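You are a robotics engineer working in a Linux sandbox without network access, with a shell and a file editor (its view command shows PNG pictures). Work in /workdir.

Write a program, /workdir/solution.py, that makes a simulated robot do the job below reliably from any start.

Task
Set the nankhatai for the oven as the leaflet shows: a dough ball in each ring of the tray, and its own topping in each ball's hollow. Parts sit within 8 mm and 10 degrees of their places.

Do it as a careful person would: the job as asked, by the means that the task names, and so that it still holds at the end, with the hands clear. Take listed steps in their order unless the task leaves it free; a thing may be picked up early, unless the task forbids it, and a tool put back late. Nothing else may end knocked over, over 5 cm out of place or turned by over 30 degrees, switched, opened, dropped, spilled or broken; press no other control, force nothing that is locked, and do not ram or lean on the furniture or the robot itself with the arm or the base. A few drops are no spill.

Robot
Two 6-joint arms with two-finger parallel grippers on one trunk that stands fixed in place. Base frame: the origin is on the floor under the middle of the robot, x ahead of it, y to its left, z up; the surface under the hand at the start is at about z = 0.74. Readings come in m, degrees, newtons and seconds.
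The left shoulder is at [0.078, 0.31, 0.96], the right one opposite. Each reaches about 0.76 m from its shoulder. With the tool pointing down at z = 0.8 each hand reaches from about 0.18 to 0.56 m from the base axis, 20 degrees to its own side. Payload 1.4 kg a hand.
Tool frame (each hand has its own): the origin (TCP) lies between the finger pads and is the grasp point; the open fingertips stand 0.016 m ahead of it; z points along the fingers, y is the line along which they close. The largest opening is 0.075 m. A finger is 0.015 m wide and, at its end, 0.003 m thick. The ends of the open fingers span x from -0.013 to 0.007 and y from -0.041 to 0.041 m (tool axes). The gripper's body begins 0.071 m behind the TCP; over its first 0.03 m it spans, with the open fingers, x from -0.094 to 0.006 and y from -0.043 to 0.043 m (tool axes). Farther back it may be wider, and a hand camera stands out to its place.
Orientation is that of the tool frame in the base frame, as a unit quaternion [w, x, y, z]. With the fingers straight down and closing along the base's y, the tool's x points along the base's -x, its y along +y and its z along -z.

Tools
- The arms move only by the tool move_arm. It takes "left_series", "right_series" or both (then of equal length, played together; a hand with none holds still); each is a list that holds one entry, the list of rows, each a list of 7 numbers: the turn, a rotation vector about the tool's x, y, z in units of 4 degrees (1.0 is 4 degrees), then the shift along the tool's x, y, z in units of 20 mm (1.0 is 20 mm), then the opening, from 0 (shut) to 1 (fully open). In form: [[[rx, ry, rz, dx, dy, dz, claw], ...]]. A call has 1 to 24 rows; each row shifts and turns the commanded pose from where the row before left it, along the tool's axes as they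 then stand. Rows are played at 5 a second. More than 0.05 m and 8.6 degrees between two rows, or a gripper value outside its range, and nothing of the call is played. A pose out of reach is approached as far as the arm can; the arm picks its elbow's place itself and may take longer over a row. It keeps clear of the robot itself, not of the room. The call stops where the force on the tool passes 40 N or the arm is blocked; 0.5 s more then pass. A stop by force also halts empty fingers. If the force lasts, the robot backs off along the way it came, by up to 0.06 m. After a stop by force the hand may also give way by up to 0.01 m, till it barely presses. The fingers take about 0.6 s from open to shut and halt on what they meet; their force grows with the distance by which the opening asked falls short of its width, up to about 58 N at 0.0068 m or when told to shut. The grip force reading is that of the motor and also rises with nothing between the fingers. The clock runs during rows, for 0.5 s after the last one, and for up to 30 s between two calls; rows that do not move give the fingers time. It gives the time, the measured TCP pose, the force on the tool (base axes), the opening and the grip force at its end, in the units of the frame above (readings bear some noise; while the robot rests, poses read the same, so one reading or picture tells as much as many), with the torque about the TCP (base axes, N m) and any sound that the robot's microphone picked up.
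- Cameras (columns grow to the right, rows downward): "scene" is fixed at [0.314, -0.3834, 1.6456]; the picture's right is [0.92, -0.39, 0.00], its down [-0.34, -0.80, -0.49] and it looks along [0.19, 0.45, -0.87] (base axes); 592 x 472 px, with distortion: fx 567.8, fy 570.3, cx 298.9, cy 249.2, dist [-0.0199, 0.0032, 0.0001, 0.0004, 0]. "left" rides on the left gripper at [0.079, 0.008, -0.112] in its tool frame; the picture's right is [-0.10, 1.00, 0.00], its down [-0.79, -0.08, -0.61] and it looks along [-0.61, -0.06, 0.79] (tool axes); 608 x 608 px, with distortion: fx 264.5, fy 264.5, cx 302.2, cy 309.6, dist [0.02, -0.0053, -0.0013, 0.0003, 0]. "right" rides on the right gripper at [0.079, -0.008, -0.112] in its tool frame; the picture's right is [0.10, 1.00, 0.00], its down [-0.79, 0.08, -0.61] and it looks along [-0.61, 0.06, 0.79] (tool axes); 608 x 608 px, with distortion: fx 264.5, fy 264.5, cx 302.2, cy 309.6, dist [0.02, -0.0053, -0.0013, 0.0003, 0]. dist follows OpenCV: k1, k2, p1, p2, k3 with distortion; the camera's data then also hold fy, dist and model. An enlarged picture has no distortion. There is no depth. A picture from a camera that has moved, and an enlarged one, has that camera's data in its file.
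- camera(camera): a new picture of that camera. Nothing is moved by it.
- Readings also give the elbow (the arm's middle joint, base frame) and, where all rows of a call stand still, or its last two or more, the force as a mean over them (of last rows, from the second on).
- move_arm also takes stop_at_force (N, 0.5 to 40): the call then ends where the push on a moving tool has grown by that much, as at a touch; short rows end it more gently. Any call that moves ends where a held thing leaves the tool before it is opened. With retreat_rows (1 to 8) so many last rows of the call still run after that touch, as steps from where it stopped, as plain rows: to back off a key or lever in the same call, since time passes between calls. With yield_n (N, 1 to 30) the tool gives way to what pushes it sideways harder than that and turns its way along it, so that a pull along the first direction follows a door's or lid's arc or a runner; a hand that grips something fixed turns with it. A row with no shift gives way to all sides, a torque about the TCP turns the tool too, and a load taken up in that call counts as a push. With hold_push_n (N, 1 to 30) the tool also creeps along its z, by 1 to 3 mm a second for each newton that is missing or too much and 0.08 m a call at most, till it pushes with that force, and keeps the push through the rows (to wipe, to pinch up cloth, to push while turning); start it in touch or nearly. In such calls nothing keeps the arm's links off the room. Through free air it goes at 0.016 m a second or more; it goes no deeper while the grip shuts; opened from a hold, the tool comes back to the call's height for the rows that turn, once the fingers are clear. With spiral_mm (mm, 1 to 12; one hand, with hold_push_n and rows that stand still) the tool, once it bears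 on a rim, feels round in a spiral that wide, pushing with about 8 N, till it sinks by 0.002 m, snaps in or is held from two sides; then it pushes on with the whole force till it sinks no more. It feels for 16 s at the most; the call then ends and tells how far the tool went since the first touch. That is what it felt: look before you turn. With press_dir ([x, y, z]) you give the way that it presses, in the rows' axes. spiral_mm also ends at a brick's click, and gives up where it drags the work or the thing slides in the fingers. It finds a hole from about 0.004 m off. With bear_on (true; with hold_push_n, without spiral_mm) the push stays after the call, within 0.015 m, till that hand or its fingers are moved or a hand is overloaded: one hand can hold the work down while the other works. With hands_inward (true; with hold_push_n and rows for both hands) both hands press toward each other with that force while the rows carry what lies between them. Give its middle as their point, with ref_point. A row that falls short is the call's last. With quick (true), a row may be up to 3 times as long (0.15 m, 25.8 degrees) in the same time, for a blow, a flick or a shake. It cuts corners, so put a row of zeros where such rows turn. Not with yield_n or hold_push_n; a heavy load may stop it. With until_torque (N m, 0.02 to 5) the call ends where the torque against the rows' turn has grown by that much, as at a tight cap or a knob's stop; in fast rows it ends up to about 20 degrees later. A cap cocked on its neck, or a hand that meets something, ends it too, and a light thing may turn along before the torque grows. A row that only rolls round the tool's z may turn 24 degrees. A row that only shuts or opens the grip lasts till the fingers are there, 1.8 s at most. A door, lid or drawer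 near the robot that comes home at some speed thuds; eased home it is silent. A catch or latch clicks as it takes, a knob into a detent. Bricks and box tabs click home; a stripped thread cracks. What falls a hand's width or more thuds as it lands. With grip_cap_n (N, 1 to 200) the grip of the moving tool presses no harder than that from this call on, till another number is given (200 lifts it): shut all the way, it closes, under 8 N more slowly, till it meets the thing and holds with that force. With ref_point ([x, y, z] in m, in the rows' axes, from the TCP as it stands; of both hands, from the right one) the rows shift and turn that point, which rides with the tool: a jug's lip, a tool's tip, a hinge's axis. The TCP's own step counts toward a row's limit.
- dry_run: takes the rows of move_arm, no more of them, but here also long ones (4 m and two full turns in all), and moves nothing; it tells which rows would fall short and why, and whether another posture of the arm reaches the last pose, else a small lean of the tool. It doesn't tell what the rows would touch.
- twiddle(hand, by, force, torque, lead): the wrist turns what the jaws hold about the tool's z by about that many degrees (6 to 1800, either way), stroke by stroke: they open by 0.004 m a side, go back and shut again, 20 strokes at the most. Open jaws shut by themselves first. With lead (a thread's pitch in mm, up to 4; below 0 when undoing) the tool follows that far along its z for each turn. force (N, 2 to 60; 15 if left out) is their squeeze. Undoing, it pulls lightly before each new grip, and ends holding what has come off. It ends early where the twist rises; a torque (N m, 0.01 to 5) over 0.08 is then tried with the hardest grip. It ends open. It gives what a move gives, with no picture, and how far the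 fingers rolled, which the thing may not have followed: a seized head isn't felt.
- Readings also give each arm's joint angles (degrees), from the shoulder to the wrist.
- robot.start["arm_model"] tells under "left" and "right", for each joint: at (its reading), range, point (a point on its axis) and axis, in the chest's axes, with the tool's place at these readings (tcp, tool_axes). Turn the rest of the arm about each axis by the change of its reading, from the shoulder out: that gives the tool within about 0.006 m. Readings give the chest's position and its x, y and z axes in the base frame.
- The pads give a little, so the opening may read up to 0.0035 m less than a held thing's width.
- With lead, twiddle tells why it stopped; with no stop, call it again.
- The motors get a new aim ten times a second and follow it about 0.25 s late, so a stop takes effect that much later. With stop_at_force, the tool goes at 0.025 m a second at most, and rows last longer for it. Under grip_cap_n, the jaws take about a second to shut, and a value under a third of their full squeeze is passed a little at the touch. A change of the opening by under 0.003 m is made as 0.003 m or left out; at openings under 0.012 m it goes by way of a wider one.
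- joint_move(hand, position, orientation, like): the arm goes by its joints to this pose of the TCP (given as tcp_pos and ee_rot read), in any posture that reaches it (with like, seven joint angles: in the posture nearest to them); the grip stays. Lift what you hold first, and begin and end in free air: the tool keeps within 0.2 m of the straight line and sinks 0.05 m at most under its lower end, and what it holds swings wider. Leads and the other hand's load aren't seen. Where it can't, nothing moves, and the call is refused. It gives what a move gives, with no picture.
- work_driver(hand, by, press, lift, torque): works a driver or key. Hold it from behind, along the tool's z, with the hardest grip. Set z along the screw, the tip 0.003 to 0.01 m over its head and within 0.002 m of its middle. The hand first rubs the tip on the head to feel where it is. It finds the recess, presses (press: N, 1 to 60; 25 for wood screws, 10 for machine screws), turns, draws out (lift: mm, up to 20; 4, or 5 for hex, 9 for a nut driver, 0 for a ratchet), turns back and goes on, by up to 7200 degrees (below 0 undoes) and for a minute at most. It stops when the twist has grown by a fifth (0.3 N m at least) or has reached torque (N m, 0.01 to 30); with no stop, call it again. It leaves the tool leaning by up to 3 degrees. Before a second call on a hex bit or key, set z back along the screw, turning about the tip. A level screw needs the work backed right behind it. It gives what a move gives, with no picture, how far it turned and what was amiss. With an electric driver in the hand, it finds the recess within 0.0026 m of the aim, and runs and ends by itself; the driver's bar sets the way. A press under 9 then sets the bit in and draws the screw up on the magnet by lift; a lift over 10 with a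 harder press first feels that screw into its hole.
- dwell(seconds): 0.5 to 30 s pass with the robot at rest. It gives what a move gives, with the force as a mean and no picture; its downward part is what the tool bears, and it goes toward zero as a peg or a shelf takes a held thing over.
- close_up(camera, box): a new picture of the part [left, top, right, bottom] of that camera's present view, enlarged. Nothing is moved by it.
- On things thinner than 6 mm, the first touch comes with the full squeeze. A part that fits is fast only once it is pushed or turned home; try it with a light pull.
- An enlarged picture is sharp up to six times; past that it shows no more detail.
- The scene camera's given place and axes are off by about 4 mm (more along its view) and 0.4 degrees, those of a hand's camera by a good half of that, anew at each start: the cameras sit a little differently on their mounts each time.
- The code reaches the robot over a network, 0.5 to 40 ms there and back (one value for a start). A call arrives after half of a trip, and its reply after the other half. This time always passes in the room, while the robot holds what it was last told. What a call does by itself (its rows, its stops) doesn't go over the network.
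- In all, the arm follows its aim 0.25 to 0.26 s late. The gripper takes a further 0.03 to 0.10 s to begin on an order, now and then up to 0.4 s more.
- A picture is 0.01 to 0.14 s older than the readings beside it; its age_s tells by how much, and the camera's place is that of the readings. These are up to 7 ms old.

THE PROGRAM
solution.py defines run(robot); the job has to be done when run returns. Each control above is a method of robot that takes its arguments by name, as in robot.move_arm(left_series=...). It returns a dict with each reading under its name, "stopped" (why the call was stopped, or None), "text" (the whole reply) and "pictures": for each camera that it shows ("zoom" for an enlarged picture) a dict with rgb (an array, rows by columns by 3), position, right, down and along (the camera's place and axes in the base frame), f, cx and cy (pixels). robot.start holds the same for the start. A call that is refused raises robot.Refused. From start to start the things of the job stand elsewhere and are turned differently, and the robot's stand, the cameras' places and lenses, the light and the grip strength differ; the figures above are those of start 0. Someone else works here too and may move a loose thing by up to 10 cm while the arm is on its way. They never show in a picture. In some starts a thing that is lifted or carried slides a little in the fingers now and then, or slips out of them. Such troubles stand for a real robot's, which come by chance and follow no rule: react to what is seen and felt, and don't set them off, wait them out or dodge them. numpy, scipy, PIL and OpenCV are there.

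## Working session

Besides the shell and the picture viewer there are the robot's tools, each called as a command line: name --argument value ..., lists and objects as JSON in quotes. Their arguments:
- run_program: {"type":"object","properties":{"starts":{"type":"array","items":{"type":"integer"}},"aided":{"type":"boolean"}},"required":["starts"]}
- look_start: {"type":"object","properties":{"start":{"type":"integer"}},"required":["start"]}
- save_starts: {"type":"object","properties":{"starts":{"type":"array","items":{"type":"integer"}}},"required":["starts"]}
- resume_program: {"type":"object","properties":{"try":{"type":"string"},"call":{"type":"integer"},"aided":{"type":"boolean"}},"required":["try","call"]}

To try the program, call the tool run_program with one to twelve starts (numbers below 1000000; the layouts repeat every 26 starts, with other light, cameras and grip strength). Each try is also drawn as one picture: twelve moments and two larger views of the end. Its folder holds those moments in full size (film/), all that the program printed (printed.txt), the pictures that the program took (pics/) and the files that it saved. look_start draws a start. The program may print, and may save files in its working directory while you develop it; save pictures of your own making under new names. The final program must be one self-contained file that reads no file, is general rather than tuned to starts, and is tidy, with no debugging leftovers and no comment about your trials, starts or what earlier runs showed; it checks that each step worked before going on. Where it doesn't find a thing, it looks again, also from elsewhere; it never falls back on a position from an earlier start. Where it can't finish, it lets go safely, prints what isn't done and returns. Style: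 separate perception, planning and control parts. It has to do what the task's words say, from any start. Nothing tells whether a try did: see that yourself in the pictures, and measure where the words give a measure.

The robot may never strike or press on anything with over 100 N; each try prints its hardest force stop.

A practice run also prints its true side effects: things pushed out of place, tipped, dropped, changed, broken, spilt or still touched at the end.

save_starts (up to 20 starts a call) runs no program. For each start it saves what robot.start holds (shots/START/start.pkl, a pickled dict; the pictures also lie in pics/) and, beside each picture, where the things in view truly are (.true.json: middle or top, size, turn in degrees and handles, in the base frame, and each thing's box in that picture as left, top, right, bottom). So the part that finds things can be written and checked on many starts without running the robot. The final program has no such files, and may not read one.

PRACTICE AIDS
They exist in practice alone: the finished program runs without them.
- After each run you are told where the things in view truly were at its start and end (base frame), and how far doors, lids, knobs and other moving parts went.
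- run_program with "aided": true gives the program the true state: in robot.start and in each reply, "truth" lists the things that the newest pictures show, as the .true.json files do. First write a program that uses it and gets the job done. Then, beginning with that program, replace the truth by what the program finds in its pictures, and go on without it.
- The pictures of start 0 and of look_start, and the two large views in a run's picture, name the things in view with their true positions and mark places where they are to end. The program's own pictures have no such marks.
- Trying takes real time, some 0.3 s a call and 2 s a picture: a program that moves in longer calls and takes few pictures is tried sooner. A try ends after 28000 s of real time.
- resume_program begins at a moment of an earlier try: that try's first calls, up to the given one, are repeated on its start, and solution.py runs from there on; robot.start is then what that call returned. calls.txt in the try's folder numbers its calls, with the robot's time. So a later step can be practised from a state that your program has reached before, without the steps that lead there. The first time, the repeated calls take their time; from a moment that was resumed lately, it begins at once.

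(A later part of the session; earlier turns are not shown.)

```bash
cd /workdir; cat src/d_percept2.py src/d_percept3.py
```

```text
# ---- Colours ------------------------------------------------------------------------

def tint(colours):
    return -np.diff(np.log(colours + 4), axis=-1)


def tint_distances(colours, cast):
    """How far colours are from each material's."""
    u, v = np.moveaxis(tint(colours) - cast.astype(np.float32), -1, 0)
    distances = {}
    for name, ((u0, v0), (u1, v1)) in TINTS.items():
        du, dv = u1 - u0, v1 - v0
        share = np.clip(((u - u0) * du + (v - v0) * dv) / (du * du + dv * dv), 0, 1)
        distances[name] = np.hypot(u - u0 - share * du, v - v0 - share * dv)
    return distances


def likeness(distances, name):
    """From 0 to 1: over a half where a colour is nearer to this material's than to any other."""
    alike = BROWNS if name in BROWNS else {name}
    own, rival = distances[name], np.min([distances[other] for other in TINTS if other not in alike], 0)
    return np.clip(0.5 + (rival - own) / (rival + own + 0.02), 0, 1)


# ---- The exact pose of a part -------------------------------------------------------

SPOKES = heading(np.linspace(0, 2 * np.pi, 90, endpoint=False))[:, :2]
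FINE_SPOKES = heading(np.linspace(0, 2 * np.pi, 240, endpoint=False))[:, :2]
PATCH_CELL = 0.1 * MM
MOST_MISFIT = 1.5        # of an outline that is a part's own, in units of its noise
STRAINS = np.array([np.diag([1.0, 0, 0]), np.diag([0, 1.0, 0]), [[0, 0.5, 0], [0.5, 0, 0], [0, 0, 0]]])


@dataclass
class Outline:
    """A part's outline in a plane through it that faces the camera."""

    plane: np.ndarray
    distance: float
    points: np.ndarray
    normals: np.ndarray
    patch: np.ndarray       # the picture in that plane

    @property
    def eye(self):
        return apply(self.plane, [0, 0, -self.distance])

    def offset(self, point):
        """How far a point is from the ray through the outline's middle."""
        return length(apply(inverse(self.plane), point)[:2])


def facing(eye, point):
    along = unit(point - eye)
    right = unit(np.cross(along, [0.001, 0, 1]))
    return frame(np.column_stack([right, np.cross(along, right), along]), point)


def best_loop(score, stiffness):
    """The smooth closed path with the best sum over an array of spokes by radii."""
    radii = np.arange(score.shape[1])
    cost = stiffness * (radii[:, None] - radii) ** 2
    total, sources = np.zeros(len(radii)), []
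    for spoke in range(-15, len(score) + 15):
        options = total[:, None] - cost
        sources.append(options.argmax(0))
        total = options[sources[-1], radii] + score[spoke % len(score)]
    path = [total.argmax()]
    for source in sources[:0:-1]:
        path.append(source[path[-1]])
    return np.array(path[::-1][15:-15])


def trace_outline(picture, kind, guess):
    """The outline of a part of this kind that shows near a guessed place, or None."""
    size = SHAPES[kind].radius
    cells = int((size + 5 * MM) / PATCH_CELL)
    square = PATCH_CELL * np.dstack([*np.meshgrid(*2 * [np.arange(-cells, cells + 1)]), np.zeros(2 * [2 * cells + 1])])
    plane, coarse = facing(picture.eye, guess), 1.3 * square[::5, ::5]
    colours = cv2.blur(picture.sample(apply(plane, coarse)), (2, 2))
    alike, middle = coarse[likeness(tint_distances(colours, picture.cast), kind) > 0.5], np.zeros(3)
    for _ in range(8):
        near = alike[length(alike - middle) < size + MM]
        if len(near) < 60:
            return None
        middle = near.mean(0)
    plane = facing(picture.eye, apply(plane, middle))
    patch = picture.sample(apply(plane, square))

    radii = np.arange(0.2 * size, size + 4 * MM, 0.08 * MM)
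    polar = (SPOKES[:, None] * radii[:, None] / PATCH_CELL + cells).astype(np.float32)
    colours = cv2.remap(cv2.GaussianBlur(patch, (0, 0), 1.2), polar, None, cv2.INTER_LINEAR)
    alike = np.cumsum(np.pad(likeness(tint_distances(colours, picture.cast), kind), ((0, 0), (15, 15)), "edge"), 1)
    ending = (2 * alike[:, 15:-15] - alike[:, :-30] - alike[:, 30:]) / 15
    colours = cv2.GaussianBlur(np.sqrt(cv2.remap(patch, polar, None, cv2.INTER_LINEAR) + 4), (0, 1), 1.2)
    edge = length(np.gradient(colours, axis=1))
    path = best_loop(ending + 0.8 * edge / (edge + 0.1), 0.12 * (0.08 * MM / (radii * 2 * np.pi / len(SPOKES))) ** 2)
    points = SPOKES * radii[path][:, None]
    normals = unit(np.roll(points, -3, 0) - np.roll(points, 3, 0))[:, ::-1] * [1, -1]
    clear = ending[np.arange(len(path)), path] > 0.3
    if clear.mean() < 0.45:
        return None
    return Outline(plane, length(plane[:3, 3] - picture.eye), points[clear], normals[clear], patch)


def trial_rotations(shape):
    """Rotations spread over all the ways in which a part can lie."""
    if not shape.is_round:
        yaw, pitch, roll = combinations(*(DEG * np.arange(*steps) for steps in ((0, 360, 15), (-60, 61, 20), (0, 360, 30))))
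        return turn(2, yaw) @ turn(1, pitch) @ turn(0, roll)
    count = 1700 if shape is CHERRY else 200
    return turn(2, 2.39996 * np.arange(count)) @ turn(1, np.arccos(np.linspace(1, -1, count)))


def match_roughly(shape, outline, rotations):
    """How badly the part's outline matches under each rotation, and where its middle then shows."""
    points, normals = outline.points[::3], outline.normals[::3]
    reach = ((normals @ outline.plane[:3, :2].T @ rotations).astype(np.float32) @ shape.corners.T.astype(np.float32))
    gaps = (points * normals).sum(1) - reach.max(-1)
    middles = gaps @ np.linalg.pinv(normals).T
    return np.log1p(((gaps - middles @ normals.T) / (0.4 * MM)) ** 2).mean(1), middles


def match_cherry(outline, rotations):
    """How well a cherry's rim and sharp edges show under each rotation, and where its middle then shows.

    Reflections hide its colour near the rim, so the traced outline only tells where to search.
    """
    middles = match_roughly(CHERRY, outline, rotations)[1]
    down, right = np.gradient(cv2.GaussianBlur(np.sqrt(outline.patch + 4), (0, 0), 1.3), axis=(0, 1))
    edges = np.array([length(np.cos(angle) * right + np.sin(angle) * down) for angle in np.arange(8) * np.pi / 8])
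    grain, side = np.median(edges), len(down)
    edges = np.array([cv2.dilate(np.maximum(edge - cv2.GaussianBlur(edge, (0, 0), 3), 0), disc(1)) for edge in edges])
    edges = (edges / (edges + 1.5 * grain + 0.005)).ravel()
    shifts = np.column_stack(combinations(*2 * [np.arange(-8, 9, 2)]))

    def strength(points, normals, weights):
        flat = (points[..., :2] + middles[:, None]) * outline.distance / (outline.distance + points[..., 2:])
        column, row = np.moveaxis(np.clip(np.rint(flat / PATCH_CELL).astype(int) + side // 2, 8, side - 9), -1, 0)
        cells = (np.rint(bearing(normals) * 8 / np.pi).astype(int) % 8 * side + row) * side + column
        return np.einsum("rp,rps->rs", weights, edges[cells[..., None] + shifts @ [1, side]] - 0.27) / len(spokes)

    spokes = heading(np.linspace(0, 2 * np.pi, 24, endpoint=False))
    local = frame(outline.plane[:3, :3].T @ rotations)
    corners = apply(local, CHERRY.corners)
    rim = np.take_along_axis(corners, (corners @ spokes.T).argmax(1)[..., None], 1)
    score = strength(rim, spokes, np.ones(rim.shape[:2])) - 0.001 * (shifts ** 2).sum(1)
    for radius, height, *slopes in CHERRY_CREASES:
        away = np.max([apply(local, np.cos(slope) * spokes + np.sin(slope) * UP)[..., 2] for slope in slopes], 0)
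        normals = np.cross(apply(local, np.cross(UP, spokes)), UP)
        score += 1.5 * strength(apply(local, radius * spokes + height * UP), normals, np.clip(-4 * away - 0.3, 0, 1))
    return score.max(1), middles + PATCH_CELL * shifts[score.argmax(1)]


def pose_doubt(shifts, turns, axes=np.eye(3)):
    """What a pose may be off by, one error to a column: spreads along and about some axes."""
    return np.kron(np.eye(2), axes) * np.r_[np.broadcast_to(shifts, 3), np.broadcast_to(turns, 3)]


def refine_pose(shape, outlines, pose, prior, doubt):
    """Fits a pose to outlines and a doubtful prior. Gives it, its cost and its misfit."""
    count, noise = len(outlines), 0.12 * MM
    # Fitted along with it: each outline's shift (the last one is trusted), each one's swelling, the part's strains.
    spreads = np.r_[[0.7 * MM] * (2 * count - 2), [0.03 * MM] * 2, [0.06 * MM] * count, [shape.softness] * len(STRAINS)]
    stiffness, slack = block_diag(np.linalg.inv(doubt @ doubt.T), np.diag(spreads ** -2)), 0 * spreads
    damping = stiffness + np.diag(np.r_[[0] * 3, [20] * 3, slack])
    strained = shape.corners @ STRAINS
    for _ in range(12):
        slopes, gaps = [], []
        corners = shape.corners + np.tensordot(slack[3 * count:], strained, 1)
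        for number, outline in enumerate(outlines):
            shift = slice(2 * number, 2 * number + 2)
            local = apply(inverse(outline.plane) @ pose, corners)
            flat = local[:, :2] * outline.distance / (outline.distance + local[:, 2:]) + slack[shift]
            reach = FINE_SPOKES @ flat.T
            beyond = outline.points @ FINE_SPOKES.T - reach.max(1)
            side = beyond.argmax(1)
            normals, corner = FINE_SPOKES[side], reach.argmax(1)[side]
            points = apply(outline.plane, np.column_stack([outline.points, local[corner, 2]]))
            pushes = np.column_stack([normals, -(normals * outline.points).sum(1) / outline.distance])
            pushes = pushes @ outline.plane[:3, :3].T
            own = np.zeros((len(side), len(slack)))
            own[:, shift], own[:, 2 * count + number] = normals, 1
            own[:, 3 * count:] = (strained[:, corner] * (pushes @ pose[:3, :3])).sum(-1).T
            slopes.append(np.hstack([pushes, np.cross(points - pose[:3, 3], pushes), own]))
            gaps.append(beyond.max(1) - slack[2 * count + number])
        slopes, gaps = np.vstack(slopes), np.concatenate(gaps)
        weights, state = 0.5 / (noise ** 2 + gaps ** 2), np.r_[difference(prior, pose), slack]
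        change = np.linalg.solve((slopes.T * weights) @ slopes + damping, slopes.T @ (weights * gaps) - stiffness @ state)
        pose, slack = nudged(pose, change[:6]), slack + change[6:]
    cost = 0.5 * np.log1p((gaps / noise) ** 2).sum() + state @ stiffness @ state
    return pose, cost, np.percentile(abs(gaps), 60) / noise


def lies_differently(shape, poses, pose):
    """The angle by which poses of a part are turned from one pose; a round part's own turn does not count."""
    if shape.is_round:
        return np.arccos(np.clip(poses[..., :3, 2] @ pose[:3, 2], -1, 1))
    return length(rotation_between(pose, poses))


@dataclass
class Fit:
    pose: np.ndarray
    matches: bool       # the outlines are those of such a part
    lead: float         # by how much it beats the best fit that lies another way


def fit_cherry(outlines, rotations, guess, doubt):
    scores, middles = map(np.array, zip(*(match_cherry(outline, rotations) for outline in outlines)))
    total = scores.sum(0)
    best = total.argmax()
    stiffness = np.linalg.inv(doubt @ doubt.T)[:3, :3]
    pull = stiffness @ guess[:3, 3]
    for outline, middle in zip(outlines, middles[:, best]):
        point = apply(outline.plane, np.r_[middle, 0])
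        along = unit(point - outline.eye)
        across = (np.eye(3) - np.outer(along, along)) / (0.1 * MM if outline is outlines[-1] else 0.7 * MM) ** 2
        stiffness, pull = stiffness + across, pull + across @ point
    pose = frame(rotations[best], np.linalg.solve(stiffness, pull))
    others = total[lies_differently(CHERRY, rotations, pose) > 25 * DEG]
    return Fit(pose, scores[:, best].mean() > 0.15, 60 * (total[best] - others.max(initial=-np.inf)))


def fit_part(shape, outlines, guess):
    """The pose that explains a part's outlines best; it is near the guess, but may lie any way."""
    rotations, doubt = np.concatenate([trial_rotations(shape), guess[None, :3, :3]]), pose_doubt(8 * MM, 10.0)
    if shape is CHERRY:
        return fit_cherry(outlines, rotations, guess, doubt)
    costs = sum(match_roughly(shape, outline, rotations)[0] for outline in outlines)
    starts = []
    for start in frame(rotations[np.argsort(costs)[:200]], guess[:3, 3]):
        if len(starts) < 4 and (not starts or lies_differently(shape, np.array(starts), start).min() > 35 * DEG):
            starts.append(start)
    if not shape.is_round:
        starts += list(starts[0] @ frame(turn(0, DEG * np.arange(0, 360, 30)) @ turn(2, [[0], [np.pi]])).reshape(-1, 4, 4))
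    fits = [refine_pose(shape, outlines, start, start, doubt) for start in starts + [guess]]
    pose, cost, misfit = min(fits, key=lambda fit: fit[1])
    others = [fit[1] for fit in fits if lies_differently(shape, fit[0], pose) > 25 * DEG]
    return Fit(pose, misfit < MOST_MISFIT, min(others, default=np.inf) - cost)


def refit_part(shape, outline, expected, doubt):
    """The pose of a part that should lie as expected, by one outline; None if that does not match."""
    if shape is CHERRY:
        fit = fit_cherry([outline], expected[None, :3, :3], expected, doubt)
        return fit.pose if fit.matches else None
    loosest = doubt[:, 3 + length(doubt[:, 3:].T).argmax()]
    fits = [refine_pose(shape, [outline], nudged(expected, step * loosest), expected, doubt) for step in (-1, 0, 1)]
    pose, _, misfit = min(fits, key=lambda fit: fit[1])
    return pose if misfit < MOST_MISFIT else None


# ---- What lies where on the table ---------------------------------------------------

TABLE = Grid((0.1, -0.55), (0.8, 0.85))
MATERIALS = list(TINTS)


def in_sight(mount, points, opening=OPEN, load=NO_LOAD):
    """Whether the hand's camera sees these points of the tool's frame, past the gripper and its load."""
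    local = apply(inverse(mount), points)
    inside = (abs(local[..., :2]) < 1.08 * local[..., 2:]).all(-1)
    way = points - mount[:3, 3]
    for x, end in ((0.009, 0.02), (-0.005, 0.02), (-0.02, 0.008), (-0.038, -0.02), (-0.055, -0.05)):
        share = (x - mount[0, 3]) / np.minimum(way[..., 0], -1e-6)
        y, z = abs(mount[1, 3] + share * way[..., 1]), mount[2, 3] + share * way[..., 2]
        finger = (z < end) & (y > opening / 2 - 3 * MM) & (y < opening / 2 + 14 * MM)
        inside &= ~((share < 1) & (finger | ((z < -0.062) & (y < 0.065))))
    if len(load):
        middle = load.mean(0)
        inside &= length(np.cross(unit(way), middle - mount[:3, 3])) > length(load - middle).max() + 6 * MM
    return inside


class TableView:
    """What material a hand's camera sees at the places of the table that it sees well."""

    def __init__(self, picture, mount, opening, load=NO_LOAD):
        self.picture, self.eye = picture, picture.eye
        colours = cv2.GaussianBlur(picture.rgb, (0, 0), 0.7)
        self.labels = np.argmin(list(tint_distances(colours, picture.cast).values()), 0).astype(np.uint8)
        self.light = colours.sum(-1)
        self._tool, self._hand = picture.pose @ inverse(mount), (mount, opening, load)
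        reach = min(1.45 * (self.eye[2] - TABLE_Z), 0.36)
        (top, bottom), (left, right) = TABLE.cells(self.eye + reach * np.array([[-1], [1]]))
        self.window = np.s_[top:bottom, left:right]
        self.grid = Grid(TABLE.place((top, left)), TABLE.place((bottom - 0.5, right - 0.5)))

    def shows(self, points):
        way, (mount, opening, load) = self.eye - points, self._hand
        return (in_sight(mount, apply(inverse(self._tool), points), opening, load)
                & (unit(way)[..., 2] > 0.57) & (length(way) < 0.45))

    def level(self, z):
        """The materials (-1 where none is seen) and the brightness of the window's cells at one height."""
        points = self.grid.points(z)
        pixels = self.picture.project(points).astype(np.float32)
        labels, light = (cv2.remap(image, pixels, None, cv2.INTER_NEAREST) for image in (self.labels, self.light))
        return np.where(self.shows(points) & (light > 0), labels.astype(int), -1), light

    def lacks(self, kind, pose):
        """Whether the place of a part is in plain view and does not have its colour."""
        points = apply(pose, SHAPES[kind].dots * 0.8)
        pixels = self.picture.project(points)[None].astype(np.float32)
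        labels = cv2.remap(self.labels, pixels, None, cv2.INTER_NEAREST)
        return self.shows(points).all() and is_material(labels, kind).mean() < 0.15


def is_material(labels, *names):
    names = set(names) | (BROWNS if BROWNS & set(names) else set())
    return np.isin(labels, [MATERIALS.index(name) for name in names])


def morph(mask, operation, radius):
    """Opens, closes, widens or narrows a mask of the table's cells by a radius."""
    def widen(cells):
        return cv2.distanceTransform((~cells).astype(np.uint8), cv2.DIST_L2, 5) <= radius / TABLE.cell

    def narrow(cells):
        return ~widen(~cells)

    for step in {"widen": [widen], "narrow": [narrow], "open": [narrow, widen], "close": [widen, narrow]}[operation]:
        mask = step(mask)
    return mask


def inside_plate(pose, size, points):
    """How far points lie inside the outline of a level plate with rounded corners."""
    local = abs(apply(inverse(pose), points)[..., :2]) - np.asarray(size) / 2 + 10 * MM
    return 10 * MM - length(np.maximum(local, 0)) - np.minimum(local.max(-1), 0)


def spot_parts(view, tray):
    """Candidates for parts in one view, as (score, kind, a point on the ray to it)."""
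    labels, _ = view.level(RIM_Z)
    points, seen = view.grid.points(RIM_Z), labels >= 0
    on_liner = view.eye + (points - view.eye) * (LINER_Z - view.eye[2]) / (RIM_Z - view.eye[2])
    border = abs(inside_plate(tray, LINER_SIZE, on_liner) - 3 * MM) < 7 * MM
    found = []
    for kind, shape in SHAPES.items():
        alike = is_material(labels, kind)
        if kind == "cherry":    # glare on its flat side looks pink
            alike |= is_material(labels, "rose") & morph(morph(alike, "open", MM), "close", 8 * MM)
        if kind == "almond":    # the liner's border has its colour
            alike &= ~border | morph(alike, "open", 5 * MM)
        hole, inner, outer = (10, 17, 28) if shape is BALL else (0, 6.5, 15) if shape is CHERRY else (0, 4.5, 17)
        score = band_mean(alike, hole, inner) - 1.5 * band_mean(alike, outer, outer + 5)
        score = cv2.GaussianBlur(score, (0, 0), min(inner / 2, 4))
        peaks = (score > 0.5) & (score == cv2.dilate(score, np.ones(2 * [int(2 * inner) + 9], np.uint8)))
        for cell in np.argwhere(peaks & morph(seen, "narrow", shape.radius)):
            near = alike & (length(points - points[tuple(cell)]) < shape.radius + 3 * MM)
            if near.any():
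                found.append((float(score[tuple(cell)]), kind, points[near].mean(0)))
    return found


def map_table(views, tray):
    """The boards, as (pose, size), and a mask of the cells that something else stands on."""
    votes = {name: np.zeros(TABLE.shape, np.float32) for name in ("seen", "white", "blue", "pale", "red")}
    for view in views:
        (low, low_light), (high, high_light) = view.level(TABLE_Z), view.level(BOARD_Z)
        bright = np.minimum(2 * low_light, high_light) > 0.75 * np.median(low_light[is_material(low, "wood", "liner")])
        weight = ((low >= 0) & (high >= 0)) / length(view.grid.points(TABLE_Z) - view.eye) ** 4
        for name, mask in (("seen", True), ("white", is_material(low, "grey") & is_material(high, "grey") & bright),
                           ("blue", is_material(low, "blue") & is_material(high, "blue")),
                           ("pale", is_material(low, "grey")), ("red", is_material(low, "rose", "cherry", "cocoa"))):
            votes[name][view.window] += weight * mask
    points = TABLE.points(TABLE_Z)
    free = inside_plate(tray, TRAY_SIZE, points) < -2 * MM
    boards = []
    for colour in ("white", "blue"):
        mask = morph((votes[colour] > 0.5 * votes["seen"]) & free, "open", 2 * MM)
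        solid = np.zeros(TABLE.shape, np.uint8)
        cv2.drawContours(solid, cv2.findContours(mask.astype(np.uint8), cv2.RETR_EXTERNAL, cv2.CHAIN_APPROX_NONE)[0], -1, 1, -1)
        count, labels, stats, _ = cv2.connectedComponentsWithStats(morph(solid > 0, "open", 25 * MM).astype(np.uint8))
        near = [n for n in range(1, count) if points[labels == n][:, 0].mean() < tray[0, 3] + 0.1]
        if near:
            cells = np.argwhere(labels == max(near, key=lambda n: stats[n, cv2.CC_STAT_AREA]))
            centre, size, angle = cv2.minAreaRect(cells.astype(np.float32))
            boards.append((frame(turn(2, angle * DEG), [*TABLE.place(centre), BOARD_Z]), TABLE.cell * np.array(size) + MM))
            free &= inside_plate(*boards[-1], points) < -3 * MM
    other = morph((votes["pale"] + votes["red"] > 0.6 * votes["seen"]) & free, "close", 2 * MM)
    heaps, clutter = morph(other, "open", 8 * MM), morph(other, "open", 26 * MM)
    for _ in range(6):
        clutter = morph(clutter, "widen", 5 * MM) & heaps
    return boards, morph(clutter, "widen", 4 * MM) & free
```

```bash
cd /workdir; cat dev/trace.py; cat dev/show.sh dev/brief.sh; ls runs 2>/dev/null | tail; ls
```

```text
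# ---- development tracing (never part of the final file)
import pickle, time, traceback
np.set_printoptions(precision=1, suppress=True, linewidth=220, floatmode='fixed', sign=' ')
LOG = dict(outl=[], views=[], cal={}, snaps=[])
CAP = [3600]
class Tap:
    def __init__(s, robot): s.r = robot; s.start = robot.start; s.Refused = robot.Refused; s.last = robot.start; s.n = 0; s.truth = []; s.pic = None; s.clock = 0; s.k = 0; s.t0 = time.time()
    def __getattr__(s, n):
        def f(**k):
            if time.time() - s.t0 > CAP[0]: raise TimeoutError('dev cap')
            s.last = getattr(s.r, n)(**k); s.n += 1; s.clock = s.last.get('clock', s.clock)
            if n == 'move_arm': s.mv = s.last
            if n in ('camera', 'close_up'): s.truth = s.last.get('truth') or []; s.pic = list(s.last['pictures'].values())[0]; s.k += 1
            if s.last.get('stopped'): P('slip stop' if 'left the tool' in s.last['stopped'] else 'STOPPED ' + s.last['stopped'][:120])
            for line in s.last.get('text', '').split('\n'):
                if 'sound' in line.lower() or 'thud' in line.lower(): P('SOUND', line)
            return s.last
        return f
TAP = None
OUT = open('trace.txt', 'w')
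def P(*a): print(f'[{TAP.n} {TAP.clock:.0f}s]', *a, flush=True, file=OUT)
def desc(T): return 'y%.0f p%.0f r%.0f' % (wrap(bearing(T[:3, 1]) - np.pi / 2) / DEG, np.arctan2(-T[2, 0], -T[2, 2]) / DEG, np.arcsin(T[2, 1]) / DEG)
def pdesc(T): return '%s t%.0f yaw%.0f' % (T[:3, 3] * 1000, tilt(T) / DEG, bearing(T[:3, 0]) / DEG)
OFF = [np.eye(4)]
def vs_truth(kind, pose):
    m = [t for t in TAP.truth if kind in t['name']]
    if not m: return ''
    pose = OFF[0] @ pose
    t = min(m, key=lambda t: length(pose[:3, 3] - t['centre']))
    return '| err %s true t%d dyaw %.0f' % ((pose[:3, 3] - t['centre']) * 1000, t['tilt'], 0 if SHAPES[kind].is_round else wrap(bearing(pose[:3, 0]) - t['yaw'] * DEG) / DEG)
def hook(owner, name):
    old = getattr(owner, name) if isinstance(owner, type) else owner[name]
    def deco(f):
        def new(*a, **k): return f(old, *a, **k)
        if isinstance(owner, type): setattr(owner, name, staticmethod(new) if isinstance(owner.__dict__[name], staticmethod) else new)
        else: owner[name] = new
    return deco
G = globals()
def meta(p): return {k: v for k, v in p.items() if k != 'rgb'}
def dump(): pickle.dump(LOG, open('log.pkl', 'wb'))
@hook(Scout, 'locate_tray')
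def _(old, s):
    T = old(s); tt = [t for t in TAP.truth if 'tray' in t['name']]
    if tt: OFF[0] = tray_pose(*tt[0]['centre'][:2], tt[0]['yaw'] * DEG) @ inverse(T)
    P('tray', pdesc(T)); LOG['off'] = OFF[0]; return T
@hook(ArmModel, 'learn')
def _(old, m, joints, play, camera, cov):
    tip = inverse(m.mount)[:3, 3]; m.errs = getattr(m, 'errs', []) + [length(apply(m.camera_pose(joints, play), tip) - apply(camera, tip)) * 1000]
    old(m, joints, play, camera, cov)
@hook(Scout, 'calibrate')
def _(old, s, arm, tray):
    old(s, arm, tray); P('calibrated', arm.side, np.array(arm.model.errs), 'cast', arm.cast * 100)
    LOG['cal'][arm.side] = dict(err=arm.model._errors, cast=arm.cast, sight=arm.model.sightings)
@hook(Scout, 'survey')
def _(old, s, tray, wide=False):
    old(s, tray, wide); w = s.world
    P('survey', wide, [np.round(b[1] * 1000).tolist() for b in w.boards], ' '.join('%s(%.0f,%.0f)%.2f' % (p.kind[:4], *p.centre[:2] * 1000, p.score) for p in w.parts))
    LOG['table'] = (w.tray, w.boards, np.packbits(w.clutter))
@hook(Arm, 'view')
def _(old, a):
    v = old(a); LOG['views'].append(dict(n=TAP.n, k=TAP.k, side=a.side, pose=v.picture.pose, opening=a.opening, load=a.load, meta=meta(TAP.pic))); return v
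@hook(World, 'observe')
def _(old, w, *views):
    before = list(w.parts); old(w, *views)
    d = lambda p: '%s(%.0f,%.0f,%.0f)%.2f' % (p.kind[:4], *p.centre * 1000, p.score)
    gone, new = [d(p) for p in before if p not in w.parts], [d(p) for p in w.parts if p not in before]
    if before and (gone or new): P('  observe: gone', gone, 'new', new)
@hook(Arm, 'outline')
def _(old, arm, kind, centre):
    o = old(arm, kind, centre)
    LOG['outl'].append(dict(n=TAP.n, k=TAP.k, side=arm.side, kind=kind, guess=centre.copy(), pose=arm.camera_pose, tool=arm.pose, opening=arm.opening, held=len(arm.load) > 0, meta=meta(TAP.pic), truth=TAP.truth, ok=o is not None))
    if o is None: P('   no outline', kind, centre * 1000)
    return o
FITS = []
@hook(G, 'fit_part')
def _(old, shape, outlines, guess):
    f = old(shape, outlines, guess); FITS.append('%s%.0f' % ('' if f.matches else 'BAD', min(f.lead, 99)))
    LOG['outl'][-1].setdefault('fits', []).append(dict(guess=guess, pose=f.pose, matches=f.matches, count=len(outlines))); return f
@hook(G, 'refit_part')
def _(old, shape, outline, guess, doubt):
    T = old(shape, outline, guess, doubt); FITS.append('BAD' if T is None else 'ok')
    LOG['outl'][-1].setdefault('fits', []).append(dict(guess=guess, doubt=doubt, pose=guess if T is None else T, matches=T is not None, count=1)); return T
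def fits():
    s = ','.join(FITS); FITS.clear(); return s
@hook(Scout, 'inspect')
def _(old, s, part):
    old(s, part)
    if part in s.world.parts:
        pl = s.world.places(part.kind); near = min(pl.values(), key=lambda T: length(T[:3, 3] - part.centre), default=None)
        extra = '' if near is None or length(near[:3, 3] - part.centre) > 0.02 else 'PLACE off %s turn %.1f ring %s' % ((part.centre - near[:3, 3]) * 1000, lies_differently(part.shape, part.pose, near) / DEG, s.world.ring_of(part))
        P('inspect', part.kind, pdesc(part.pose), fits(), vs_truth(part.kind, part.pose), extra)
    else: P('inspect', part.kind, part.centre * 1000, 'MIRAGE' if part in s.world.mirages else 'GONE', fits(), vs_truth(part.kind, part.pose))
@hook(Scout, 'remeasure')
def _(old, s, arm, part):
    T = old(s, arm, part); P('  remeasure', part.kind, 'CHANGED' if T is None else (T[:3, 3] - part.centre) * 1000, fits(), vs_truth(part.kind, part.pose if T is None else T)); return T
@hook(G, 'plan_move')
def _(old, models, world, part, places, rng):
    LOG['snaps'].append(dict(n=TAP.n, part=world.parts.index(part), parts=[dict(vars(p)) for p in world.parts])); dump()
    t0 = time.process_time(); mv = old(models, world, part, places, rng)
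    if mv is None: P('PLAN NONE', part.kind)
    else: P('PLAN', part.kind, mv.side, 'w%.1f gap%.1f' % (mv.grasp.widths * 1000, (mv.grasp.openings - mv.grasp.widths) * 500), desc(part.pose @ mv.grasp.holds), 'r%.2f' % mv.grasp.risks, '-> ring', mv.ring, pdesc(mv.setting), desc(mv.release), 'drop %.1f' % (1000 * (mv.release - mv.setting @ mv.grasp.holds)[2, 3]), 'risk %.2f' % mv.risk, '%.1fs' % (time.process_time() - t0))
    return mv
@hook(Arm, 'settle')
def _(old, a, goal, *b):
    n = TAP.n; ok = old(a, goal, *b)
    P('  settle', ok, 'calls', TAP.n - n, 'miss', (apply(a.pose, FINGERTIP) - apply(goal, FINGERTIP)) * 1000, 'rot', rotation_between(goal, a.pose) / DEG, 'elbow %.0f' % (a.joints[2] / DEG), 'F', TAP.mv[a.side + '_wrist_force']); return ok
@hook(Arm, 'set_opening')
def _(old, a, w):
    n, c = TAP.n, TAP.clock; old(a, w); P('  opening %.1f -> %.1f' % (w * 1000, a.opening * 1000), 'calls', TAP.n - n, '%.1fs' % (TAP.clock - c), 'grip', TAP.mv[a.side + '_grip_force'])
@hook(Transfer, 'measure_hold')
def _(old, t, *spread):
    before = t.held_pose(); r = old(t, *spread); d = difference(before, t.held_pose())
    P('  hold' if r else '  hold LOST', d[:3] * 1000, d[3:] / DEG, fits(), 'w%.1f/%.1fN' % (t.arm.opening * 1000, TAP.mv[t.arm.side + '_grip_force']), 't%.0f' % (tilt(t.held_pose()) / DEG), vs_truth(t.part.kind, t.held_pose())); return r
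@hook(G, 'adapt_move')
def _(old, model, world, part, move, rng):
    new = old(model, world, part, move, rng)
    if not new or new.ring != move.ring or length(new.setting[:3, 3] - move.setting[:3, 3]) > 0.01: P('  ADAPT', move.ring, '->', new and (new.ring, pdesc(new.setting)))
    return new
@hook(G, 'plan_twist')
def _(old, models, world, ball, nut, angle, rng):
    mv = old(models, world, ball, nut, angle, rng); P('TWIST %.0f' % (angle / DEG), mv and (mv.side, desc(ball.pose @ mv.grasp.holds), desc(mv.release), 'risk %.2f' % mv.risk)); return mv
@hook(Job, 'clear_away')
def _(old, j, part): P('CLEAR', part.kind, part.centre * 1000, part.exact); return old(j, part)
@hook(Scout, 'review')
def _(old, s): P('REVIEW'); return old(s)
@hook(G, 'is_same_tray')
def _(old, a, b):
    ok = old(a, b); LOG.setdefault('trays', []).append((TAP.n, difference(b, a)))
    if not ok: P('TRAY MOVED', difference(b, a)[:2] * 1000, difference(b, a)[5] / DEG)
    return ok
@hook(Transfer, 'run')
def _(old, t):
    ok = old(t)
    if not ok: P('TRANSFER FAILED')
    return ok
_run = run
def run(robot):
    global TAP
    TAP = Tap(robot); t0 = time.time()
    try: _run(TAP)
    except TimeoutError: print('dev cap')
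    except Exception: print(traceback.format_exc()[-900:])
    P('real %.0fs cpu %.0fs' % (time.time() - t0, time.process_time())); dump()
#!/bin/bash
# show.sh RUN from to [width]
awk -v a=$2 -v b=$3 '{n=substr($1,2)+0} n>=a && n<=b' /workdir/runs/$1/trace.txt | sed 's/  */ /g; s/\[ /[/g; s/^\[\([0-9]*\) [0-9]*s\]/\1/' | cut -c1-${4:-150}
#!/bin/bash
# only the unusual lines of a trace, with the plan before them
grep -nE 'PLAN NONE|FAILED|STOPPED|SOUND|MIRAGE|GONE|CHANGED|ADAPT|BAD|no outline|settle False|survey|tray|ring None$|real|TWIST|CLEAR|TRAY|LOST|REVIEW|calls ([6-9]|[0-9][0-9])' /workdir/runs/$1/trace.txt | sed 's/  */ /g' | cut -c1-${2:-170}
021_start6
022_start6
023_start0
023_start1
023_start11
023_start18
023_start2
023_start3
023_start6
023_start7
__pycache__
build.sh
dev
mont.py
pics
runs
shots
solution.py
src
src_bak_021
start0
stats.py
viz
```

```bash
cd /workdir; for s in 6; do dev/brief.sh 023_start$s 150 | head -70; done
```

```text
1:[3 5s] tray [ 540.5 127.8 744.0] t0 yaw-90
4:[51 110s] tray [ 540.5 127.8 744.0] t0 yaw-90
5:[72 148s] survey False [[193.0, 192.0], [230.0, 191.0]] rose(533,459)0.93 rose(608,423)0.93 rose(520,528)0.92 card(461,497)0.92 card(540,387)0.91 co
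54:[184 388s] no outline rose [ 533.4 459.1 756.5]
56:[185 388s] inspect rose [ 533.4 459.1 756.5] GONE | err [-39.8 -42.7 0.5] true t0 dyaw 0
111:[310 622s] hold LOST [ 0.0 0.0 0.0] [ 0.0 0.0 0.0] BAD,BAD w38.2/1.4N t0 | err [ 75.8 101.5 4.4] true t0 dyaw 0
112:[314 628s] hold LOST [ 0.0 0.0 0.0] [ 0.0 0.0 0.0] BAD,BAD w38.2/1.2N t14 | err [-30.0 2.6 69.5] true t0 dyaw 0
113:[316 630s] hold LOST [ 0.0 0.0 0.0] [ 0.0 0.0 0.0] BAD,BAD w38.2/0.8N t14 | err [-28.5 2.1 76.9] true t0 dyaw 0
115:[318 632s] TRANSFER FAILED
116:[320 636s] no outline cocoa [ 548.5 314.7 756.5]
118:[321 636s] inspect cocoa [ 548.5 314.7 756.5] GONE | err [ 76.2 101.9 4.5] true t0 dyaw 0
119:[343 676s] survey False [[193.0, 193.0], [229.0, 229.0]] almo(520,-47)0.99 almo(577,-99)0.98 almo(596,-208)0.96 pist(507,-239)0.94 pist(565,-208)0
121:[403 795s] survey True [[193.0, 192.0], [229.0, 230.0]] almo(520,-47)0.99 almo(577,-99)0.98 almo(596,-208)0.96 pist(507,-239)0.94 pist(565,-208)0.
128:[415 854s] hold [ 0.2 0.3 -1.1] [ 0.7 -2.5 0.1] BAD,ok w12.1/47.2N t3 | err [-0.6 0.2 -2.5] true t2 dyaw 0
158:[502 1024s] inspect almond [ 441.0 129.7 748.0] MIRAGE BAD2,BAD2,BAD7,BAD1 | err [-165.5 3.0 -14.0] true t0 dyaw 89
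159:[513 1048s] no outline almond [ 435.2 114.1 748.0]
161:[514 1048s] inspect almond [ 435.2 114.1 748.0] MIRAGE BAD0,BAD8,BAD3 | err [-171.3 -12.6 -14.0] true t0 dyaw 89
162:[521 1063s] inspect almond [ 756.5 248.5 744.0] MIRAGE BAD1,BAD15 | err [146.1 34.4 -18.0] true t0 dyaw 91
163:[521 1063s] inspect almond [ 737.4 197.3 744.0] MIRAGE | err [126.9 -16.7 -18.0] true t0 dyaw 91
165:[544 1117s] survey False [[193.0, 194.0], [229.0, 231.0]] pist(507,-239)0.94 pist(565,-208)0.92 cher(496,-154)0.86 pist(445,-156)0.85 cher(432,-48
182:[586 1206s] hold [-0.3 -0.4 -0.7] [ 2.0 2.1 5.2] BAD,ok w22.2/2.1N t45 | err [-0.1 0.1 -0.7] true t45 dyaw 2
186:[603 1241s] inspect almond [ 608.6 41.2 762.5] t0 yaw-99 15 | err [-0.1 0.3 0.5] true t0 dyaw 1 PLACE off [ 1.1 -1.9 -0.0] turn 9.3 ring None
188:[603 1241s] TWIST 9 ('left', 'y-14 p38 r0', 'y-5 p38 r0', 'risk 0.29')
193:[608 1252s] hold LOST [ 0.0 0.0 0.0] [ 0.0 0.0 0.0] BAD,BAD w38.2/0.0N t0 | err [-0.4 0.7 -0.0] true t0 dyaw 0
212:[670 1386s] settle True calls 7 miss [ 0.4 -0.2 -0.3] rot [-0.2 0.1 0.1] elbow 66 F [-2.9, 4.3, 0.3]
223:[704 1457s] settle True calls 6 miss [-0.5 0.8 -0.7] rot [ 0.4 -0.2 0.2] elbow 65 F [-3.7, 3.7, 0.4]
233:[732 1516s] remeasure pistachio CHANGED ok | err [-58.1 -36.6 -4.3] true t0 dyaw -117
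234:[733 1517s] TRANSFER FAILED
242:[747 1546s] TRANSFER FAILED
245:[752 1556s] PLAN NONE pistachio
247:[757 1568s] PLAN NONE pistachio
249:[762 1577s] PLAN NONE pistachio
268:[818 1691s] hold [ 0.0 0.0 0.0] [ 0.0 0.0 0.0] BAD,BAD w9.7/2.3N t53 | err [-2.4 17.5 71.4] true t0 dyaw -27
269:[821 1696s] hold [-0.3 -6.3 -1.8] [-2.9 0.1 0.2] BAD,ok w9.7/2.7N t1 | err [-0.7 79.7 12.5] true t0 dyaw 1
273:[831 1715s] REVIEW
277:[838 1726s] remeasure cardamom CHANGED ok | err [ 5.6 0.0 0.5] true t0 dyaw 0
279:[844 1736s] inspect cardamom [ 603.5 126.8 752.5] t0 yaw149 77 | err [ 1.0 -0.1 0.5] true t0 dyaw 0 PLACE off [-5.1 -1.1 0.0] turn 0.0 ring None
297:[876 1778s] hold LOST [ 0.0 0.0 0.0] [ 0.0 0.0 0.0] BAD,BAD w38.2/0.7N t0 | err [ 0.2 0.6 -0.3] true t0 dyaw 0
298:[880 1783s] hold [ 1.9 -1.1 -3.2] [-1.8 -2.8 -0.2] BAD,ok w38.2/1.1N t25 | err [ 2.3 -1.4 -3.5] true t28 dyaw 0
299:[883 1788s] hold LOST [ 0.0 0.0 0.0] [ 0.0 0.0 0.0] BAD,BAD w38.2/1.4N t0 | err [ 4.4 -0.1 -1.7] true t4 dyaw 0
300:[885 1790s] hold LOST [ 0.0 0.0 0.0] [ 0.0 0.0 0.0] BAD,BAD w38.2/1.3N t1 | err [ 3.3 -0.4 -1.8] true t4 dyaw 0
302:[887 1792s] TRANSFER FAILED
303:[889 1797s] no outline cardamom [ 603.5 126.8 752.5]
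305:[890 1797s] inspect cardamom [ 603.5 126.8 752.5] GONE | err [-4.0 83.9 0.5] true t0 dyaw 0
307:[911 1836s] survey False [[195.0, 193.0], [228.0, 229.0]] card(609,214)0.92 rose(540,213)0.92 rose(541,128)0.91 rose(539,42)0.93 coco(473,212)0.91
317:[931 1897s] hold LOST [ 0.0 0.0 0.0] [ 0.0 0.0 0.0] BAD,BAD w38.2/1.1N t1 | err [-0.6 0.3 0.3] true t0 dyaw 0
318:[933 1899s] hold LOST [ 0.0 0.0 0.0] [ 0.0 0.0 0.0] BAD,BAD w38.2/1.4N t1 | err [-0.1 -0.2 -0.2] true t1 dyaw 0
320:[935 1902s] TRANSFER FAILED
321:[937 1906s] no outline cardamom [ 350.4 90.5 748.5]
323:[938 1906s] inspect cardamom [ 350.4 90.5 748.5] GONE | err [-257.2 -37.1 -3.5] true t0 dyaw 0
325:[994 1995s] survey True [[192.0, 193.0], [228.0, 229.0]] card(609,214)0.92 rose(540,213)0.92 rose(541,128)0.91 rose(539,42)0.93 coco(473,212)0.91 
333:[1014 2073s] hold [-0.6 0.1 1.6] [ 0.0 -10.3 -0.2] BAD,ok w38.2/1.1N t162 | err [-45.4 3.0 8.9] true t0 dyaw 0
335:[1018 2080s] hold [ 0.5 -1.3 -4.6] [-6.6 7.2 -3.0] BAD,ok w38.2/1.2N t84 | err [ -59.1 -371.7 60.4] true t0 dyaw 0
339:[1037 2121s] inspect cocoa [ 330.3 -240.5 761.3] MIRAGE BAD60,BAD38,BAD12,BAD50 | err [-144.7 -369.0 9.3] true t0 dyaw 0
341:[1060 2165s] survey False [[193.0, 193.0], [230.0, 228.0]] card(609,214)0.92 rose(540,213)0.92 rose(541,128)0.91 rose(539,42)0.93 coco(473,212)0.9
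355:[1094 2261s] inspect almond [ 607.2 125.5 762.5] t0 yaw-122 21 | err [ 0.7 0.6 0.5] true t0 dyaw 0 PLACE off [-1.2 -2.0 -0.0] turn 31.9 ring None
357:[1094 2261s] TWIST 32 ('left', 'y-46 p36 r-0', 'y-14 p36 r-0', 'risk 0.24')
362:[1100 2273s] hold LOST [ 0.0 0.0 0.0] [ 0.0 0.0 0.0] BAD,BAD w38.2/0.7N t0 | err [-0.1 -0.1 0.1] true t0 dyaw 0
372:[1124 2325s] TRANSFER FAILED
380:[1136 2350s] TRANSFER FAILED
387:[1149 2385s] TRANSFER FAILED
394:[1165 2420s] TRANSFER FAILED
397:[1172 2436s] remeasure pistachio CHANGED BAD | err [ 37.4 -356.5 -16.2] true t0 dyaw -121
398:[1173 2437s] TRANSFER FAILED
404:[1186 2461s] hold [ 0.0 0.0 0.0] [ 0.0 0.0 0.0] BAD,BAD w9.4/7.6N t98 | err [ 39.1 -355.1 -16.8] true t0 dyaw -121
406:[1190 2467s] hold [ 2.2 -4.7 -3.7] [-5.7 -2.0 -1.3] BAD,ok w9.4/7.5N t101 | err [ 18.2 -444.6 17.2] true t0 dyaw -157
411:[1200 2488s] inspect pistachio [ 420.4 -299.6 749.9] GONE | err [ -51.7 -426.2 -12.1] true t0 dyaw -61
418:[1211 2511s] TRANSFER FAILED
425:[1227 2546s] TRANSFER FAILED
428:[1236 2566s] remeasure pistachio CHANGED BAD | err [ -60.4 -434.2 -16.3] true t0 dyaw -61
```

```bash
cd /workdir; dev/show.sh 023_start6 300 345 170; echo ...; dev/show.sh 023_start6 404 435 170
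```

```text
301 inspect cocoa [548.5 314.7 756.5] t0 yaw1 70 | err [76.2 101.9 4.5] true t0 dyaw 0 
301 PLAN cocoa left w41.4 gap9.0 y106 p-7 r-0 r0.06 -> ring 8 [472.6 42.7 752.5] t0 yaw-30 y75 p-7 r-0 drop 0.8 risk 0.09 1.9s
304 remeasure cocoa [0.2 -0.3 -0.1] ok | err [76.4 101.6 4.4] true t0 dyaw 0
308 settle True calls 4 miss [-0.2 -0.0 0.8] rot [0.1 -0.1 -0.2] elbow 64 F [-4.2, -0.3, 1.0]
309 slip stop
309 opening 38.5 -> 38.2 calls 1 1.6s grip 1.4
310 hold LOST [0.0 0.0 0.0] [0.0 0.0 0.0] BAD,BAD w38.2/1.4N t0 | err [75.8 101.5 4.4] true t0 dyaw 0
314 hold LOST [0.0 0.0 0.0] [0.0 0.0 0.0] BAD,BAD w38.2/1.2N t14 | err [-30.0 2.6 69.5] true t0 dyaw 0
316 hold LOST [0.0 0.0 0.0] [0.0 0.0 0.0] BAD,BAD w38.2/0.8N t14 | err [-28.5 2.1 76.9] true t0 dyaw 0
317 opening 48.4 -> 48.4 calls 1 1.3s grip 0.1
318 TRANSFER FAILED
320 no outline cocoa [548.5 314.7 756.5]
321 observe: gone ['coco(549,315,757)0.89'] new []
321 inspect cocoa [548.5 314.7 756.5] GONE | err [76.2 101.9 4.5] true t0 dyaw 0
343 survey False [[193.0, 193.0], [229.0, 229.0]] almo(520,-47)0.99 almo(577,-99)0.98 almo(596,-208)0.96 pist(507,-239)0.94 pist(565,-208)0.92 cher(496,-154)0.86 pist(445
...
406 observe: gone ['almo(431,9,757)0.71'] new []
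408 inspect almond [518.9 -46.4 752.5] t0 yaw20 30 | err [0.1 -0.2 0.5] true t0 dyaw 0 
408 PLAN almond left w13.8 gap4.5 y-157 p-36 r-2 r0.43 -> ring 1 [608.1 126.9 762.5] t4 yaw-90 y93 p-37 r-6 drop 3.3 risk 0.82 2.6s
412 remeasure almond [-0.4 0.1 -0.8] ok | err [-0.3 -0.1 -0.4] true t0 dyaw 0
413 settle True calls 1 miss [0.3 -0.4 0.5] rot [-0.1 0.4 -0.2] elbow 48 F [-3.5, 3.9, 1.5]
414 opening 12.3 -> 12.1 calls 1 0.7s grip 47.2
415 hold [0.2 0.3 -1.1] [0.7 -2.5 0.1] BAD,ok w12.1/47.2N t3 | err [-0.6 0.2 -2.5] true t2 dyaw 0
416 slip stop
419 observe: gone ['almo(577,-99,752)0.98'] new ['almo(435,114,748)0.61']
420 hold [-0.0 -0.0 0.1] [-0.0 -0.0 -0.0] ok w12.1/46.3N t31 | err [0.5 -1.3 -2.1] true t34 dyaw 1
424 hold [-0.0 0.0 0.1] [0.0 0.0 -0.1] ok w12.1/46.5N t4 | err [3.4 0.1 -2.3] true t3 dyaw -0
427 settle True calls 3 miss [0.0 0.1 1.5] rot [0.4 0.1 0.2] elbow 33 F [-0.2, -0.2, 0.3]
428 opening 20.8 -> 21.1 calls 1 1.0s grip 0.0
432 observe: gone ['almo(427,259,757)0.71'] new ['almo(756,248,744)0.60']
434 inspect almond [606.6 127.3 762.5] t0 yaw-89 21 | err [0.0 0.4 0.5] true t0 dyaw -0 PLACE off [-1.5 0.4 -0.0] turn 0.9 ring 1
```

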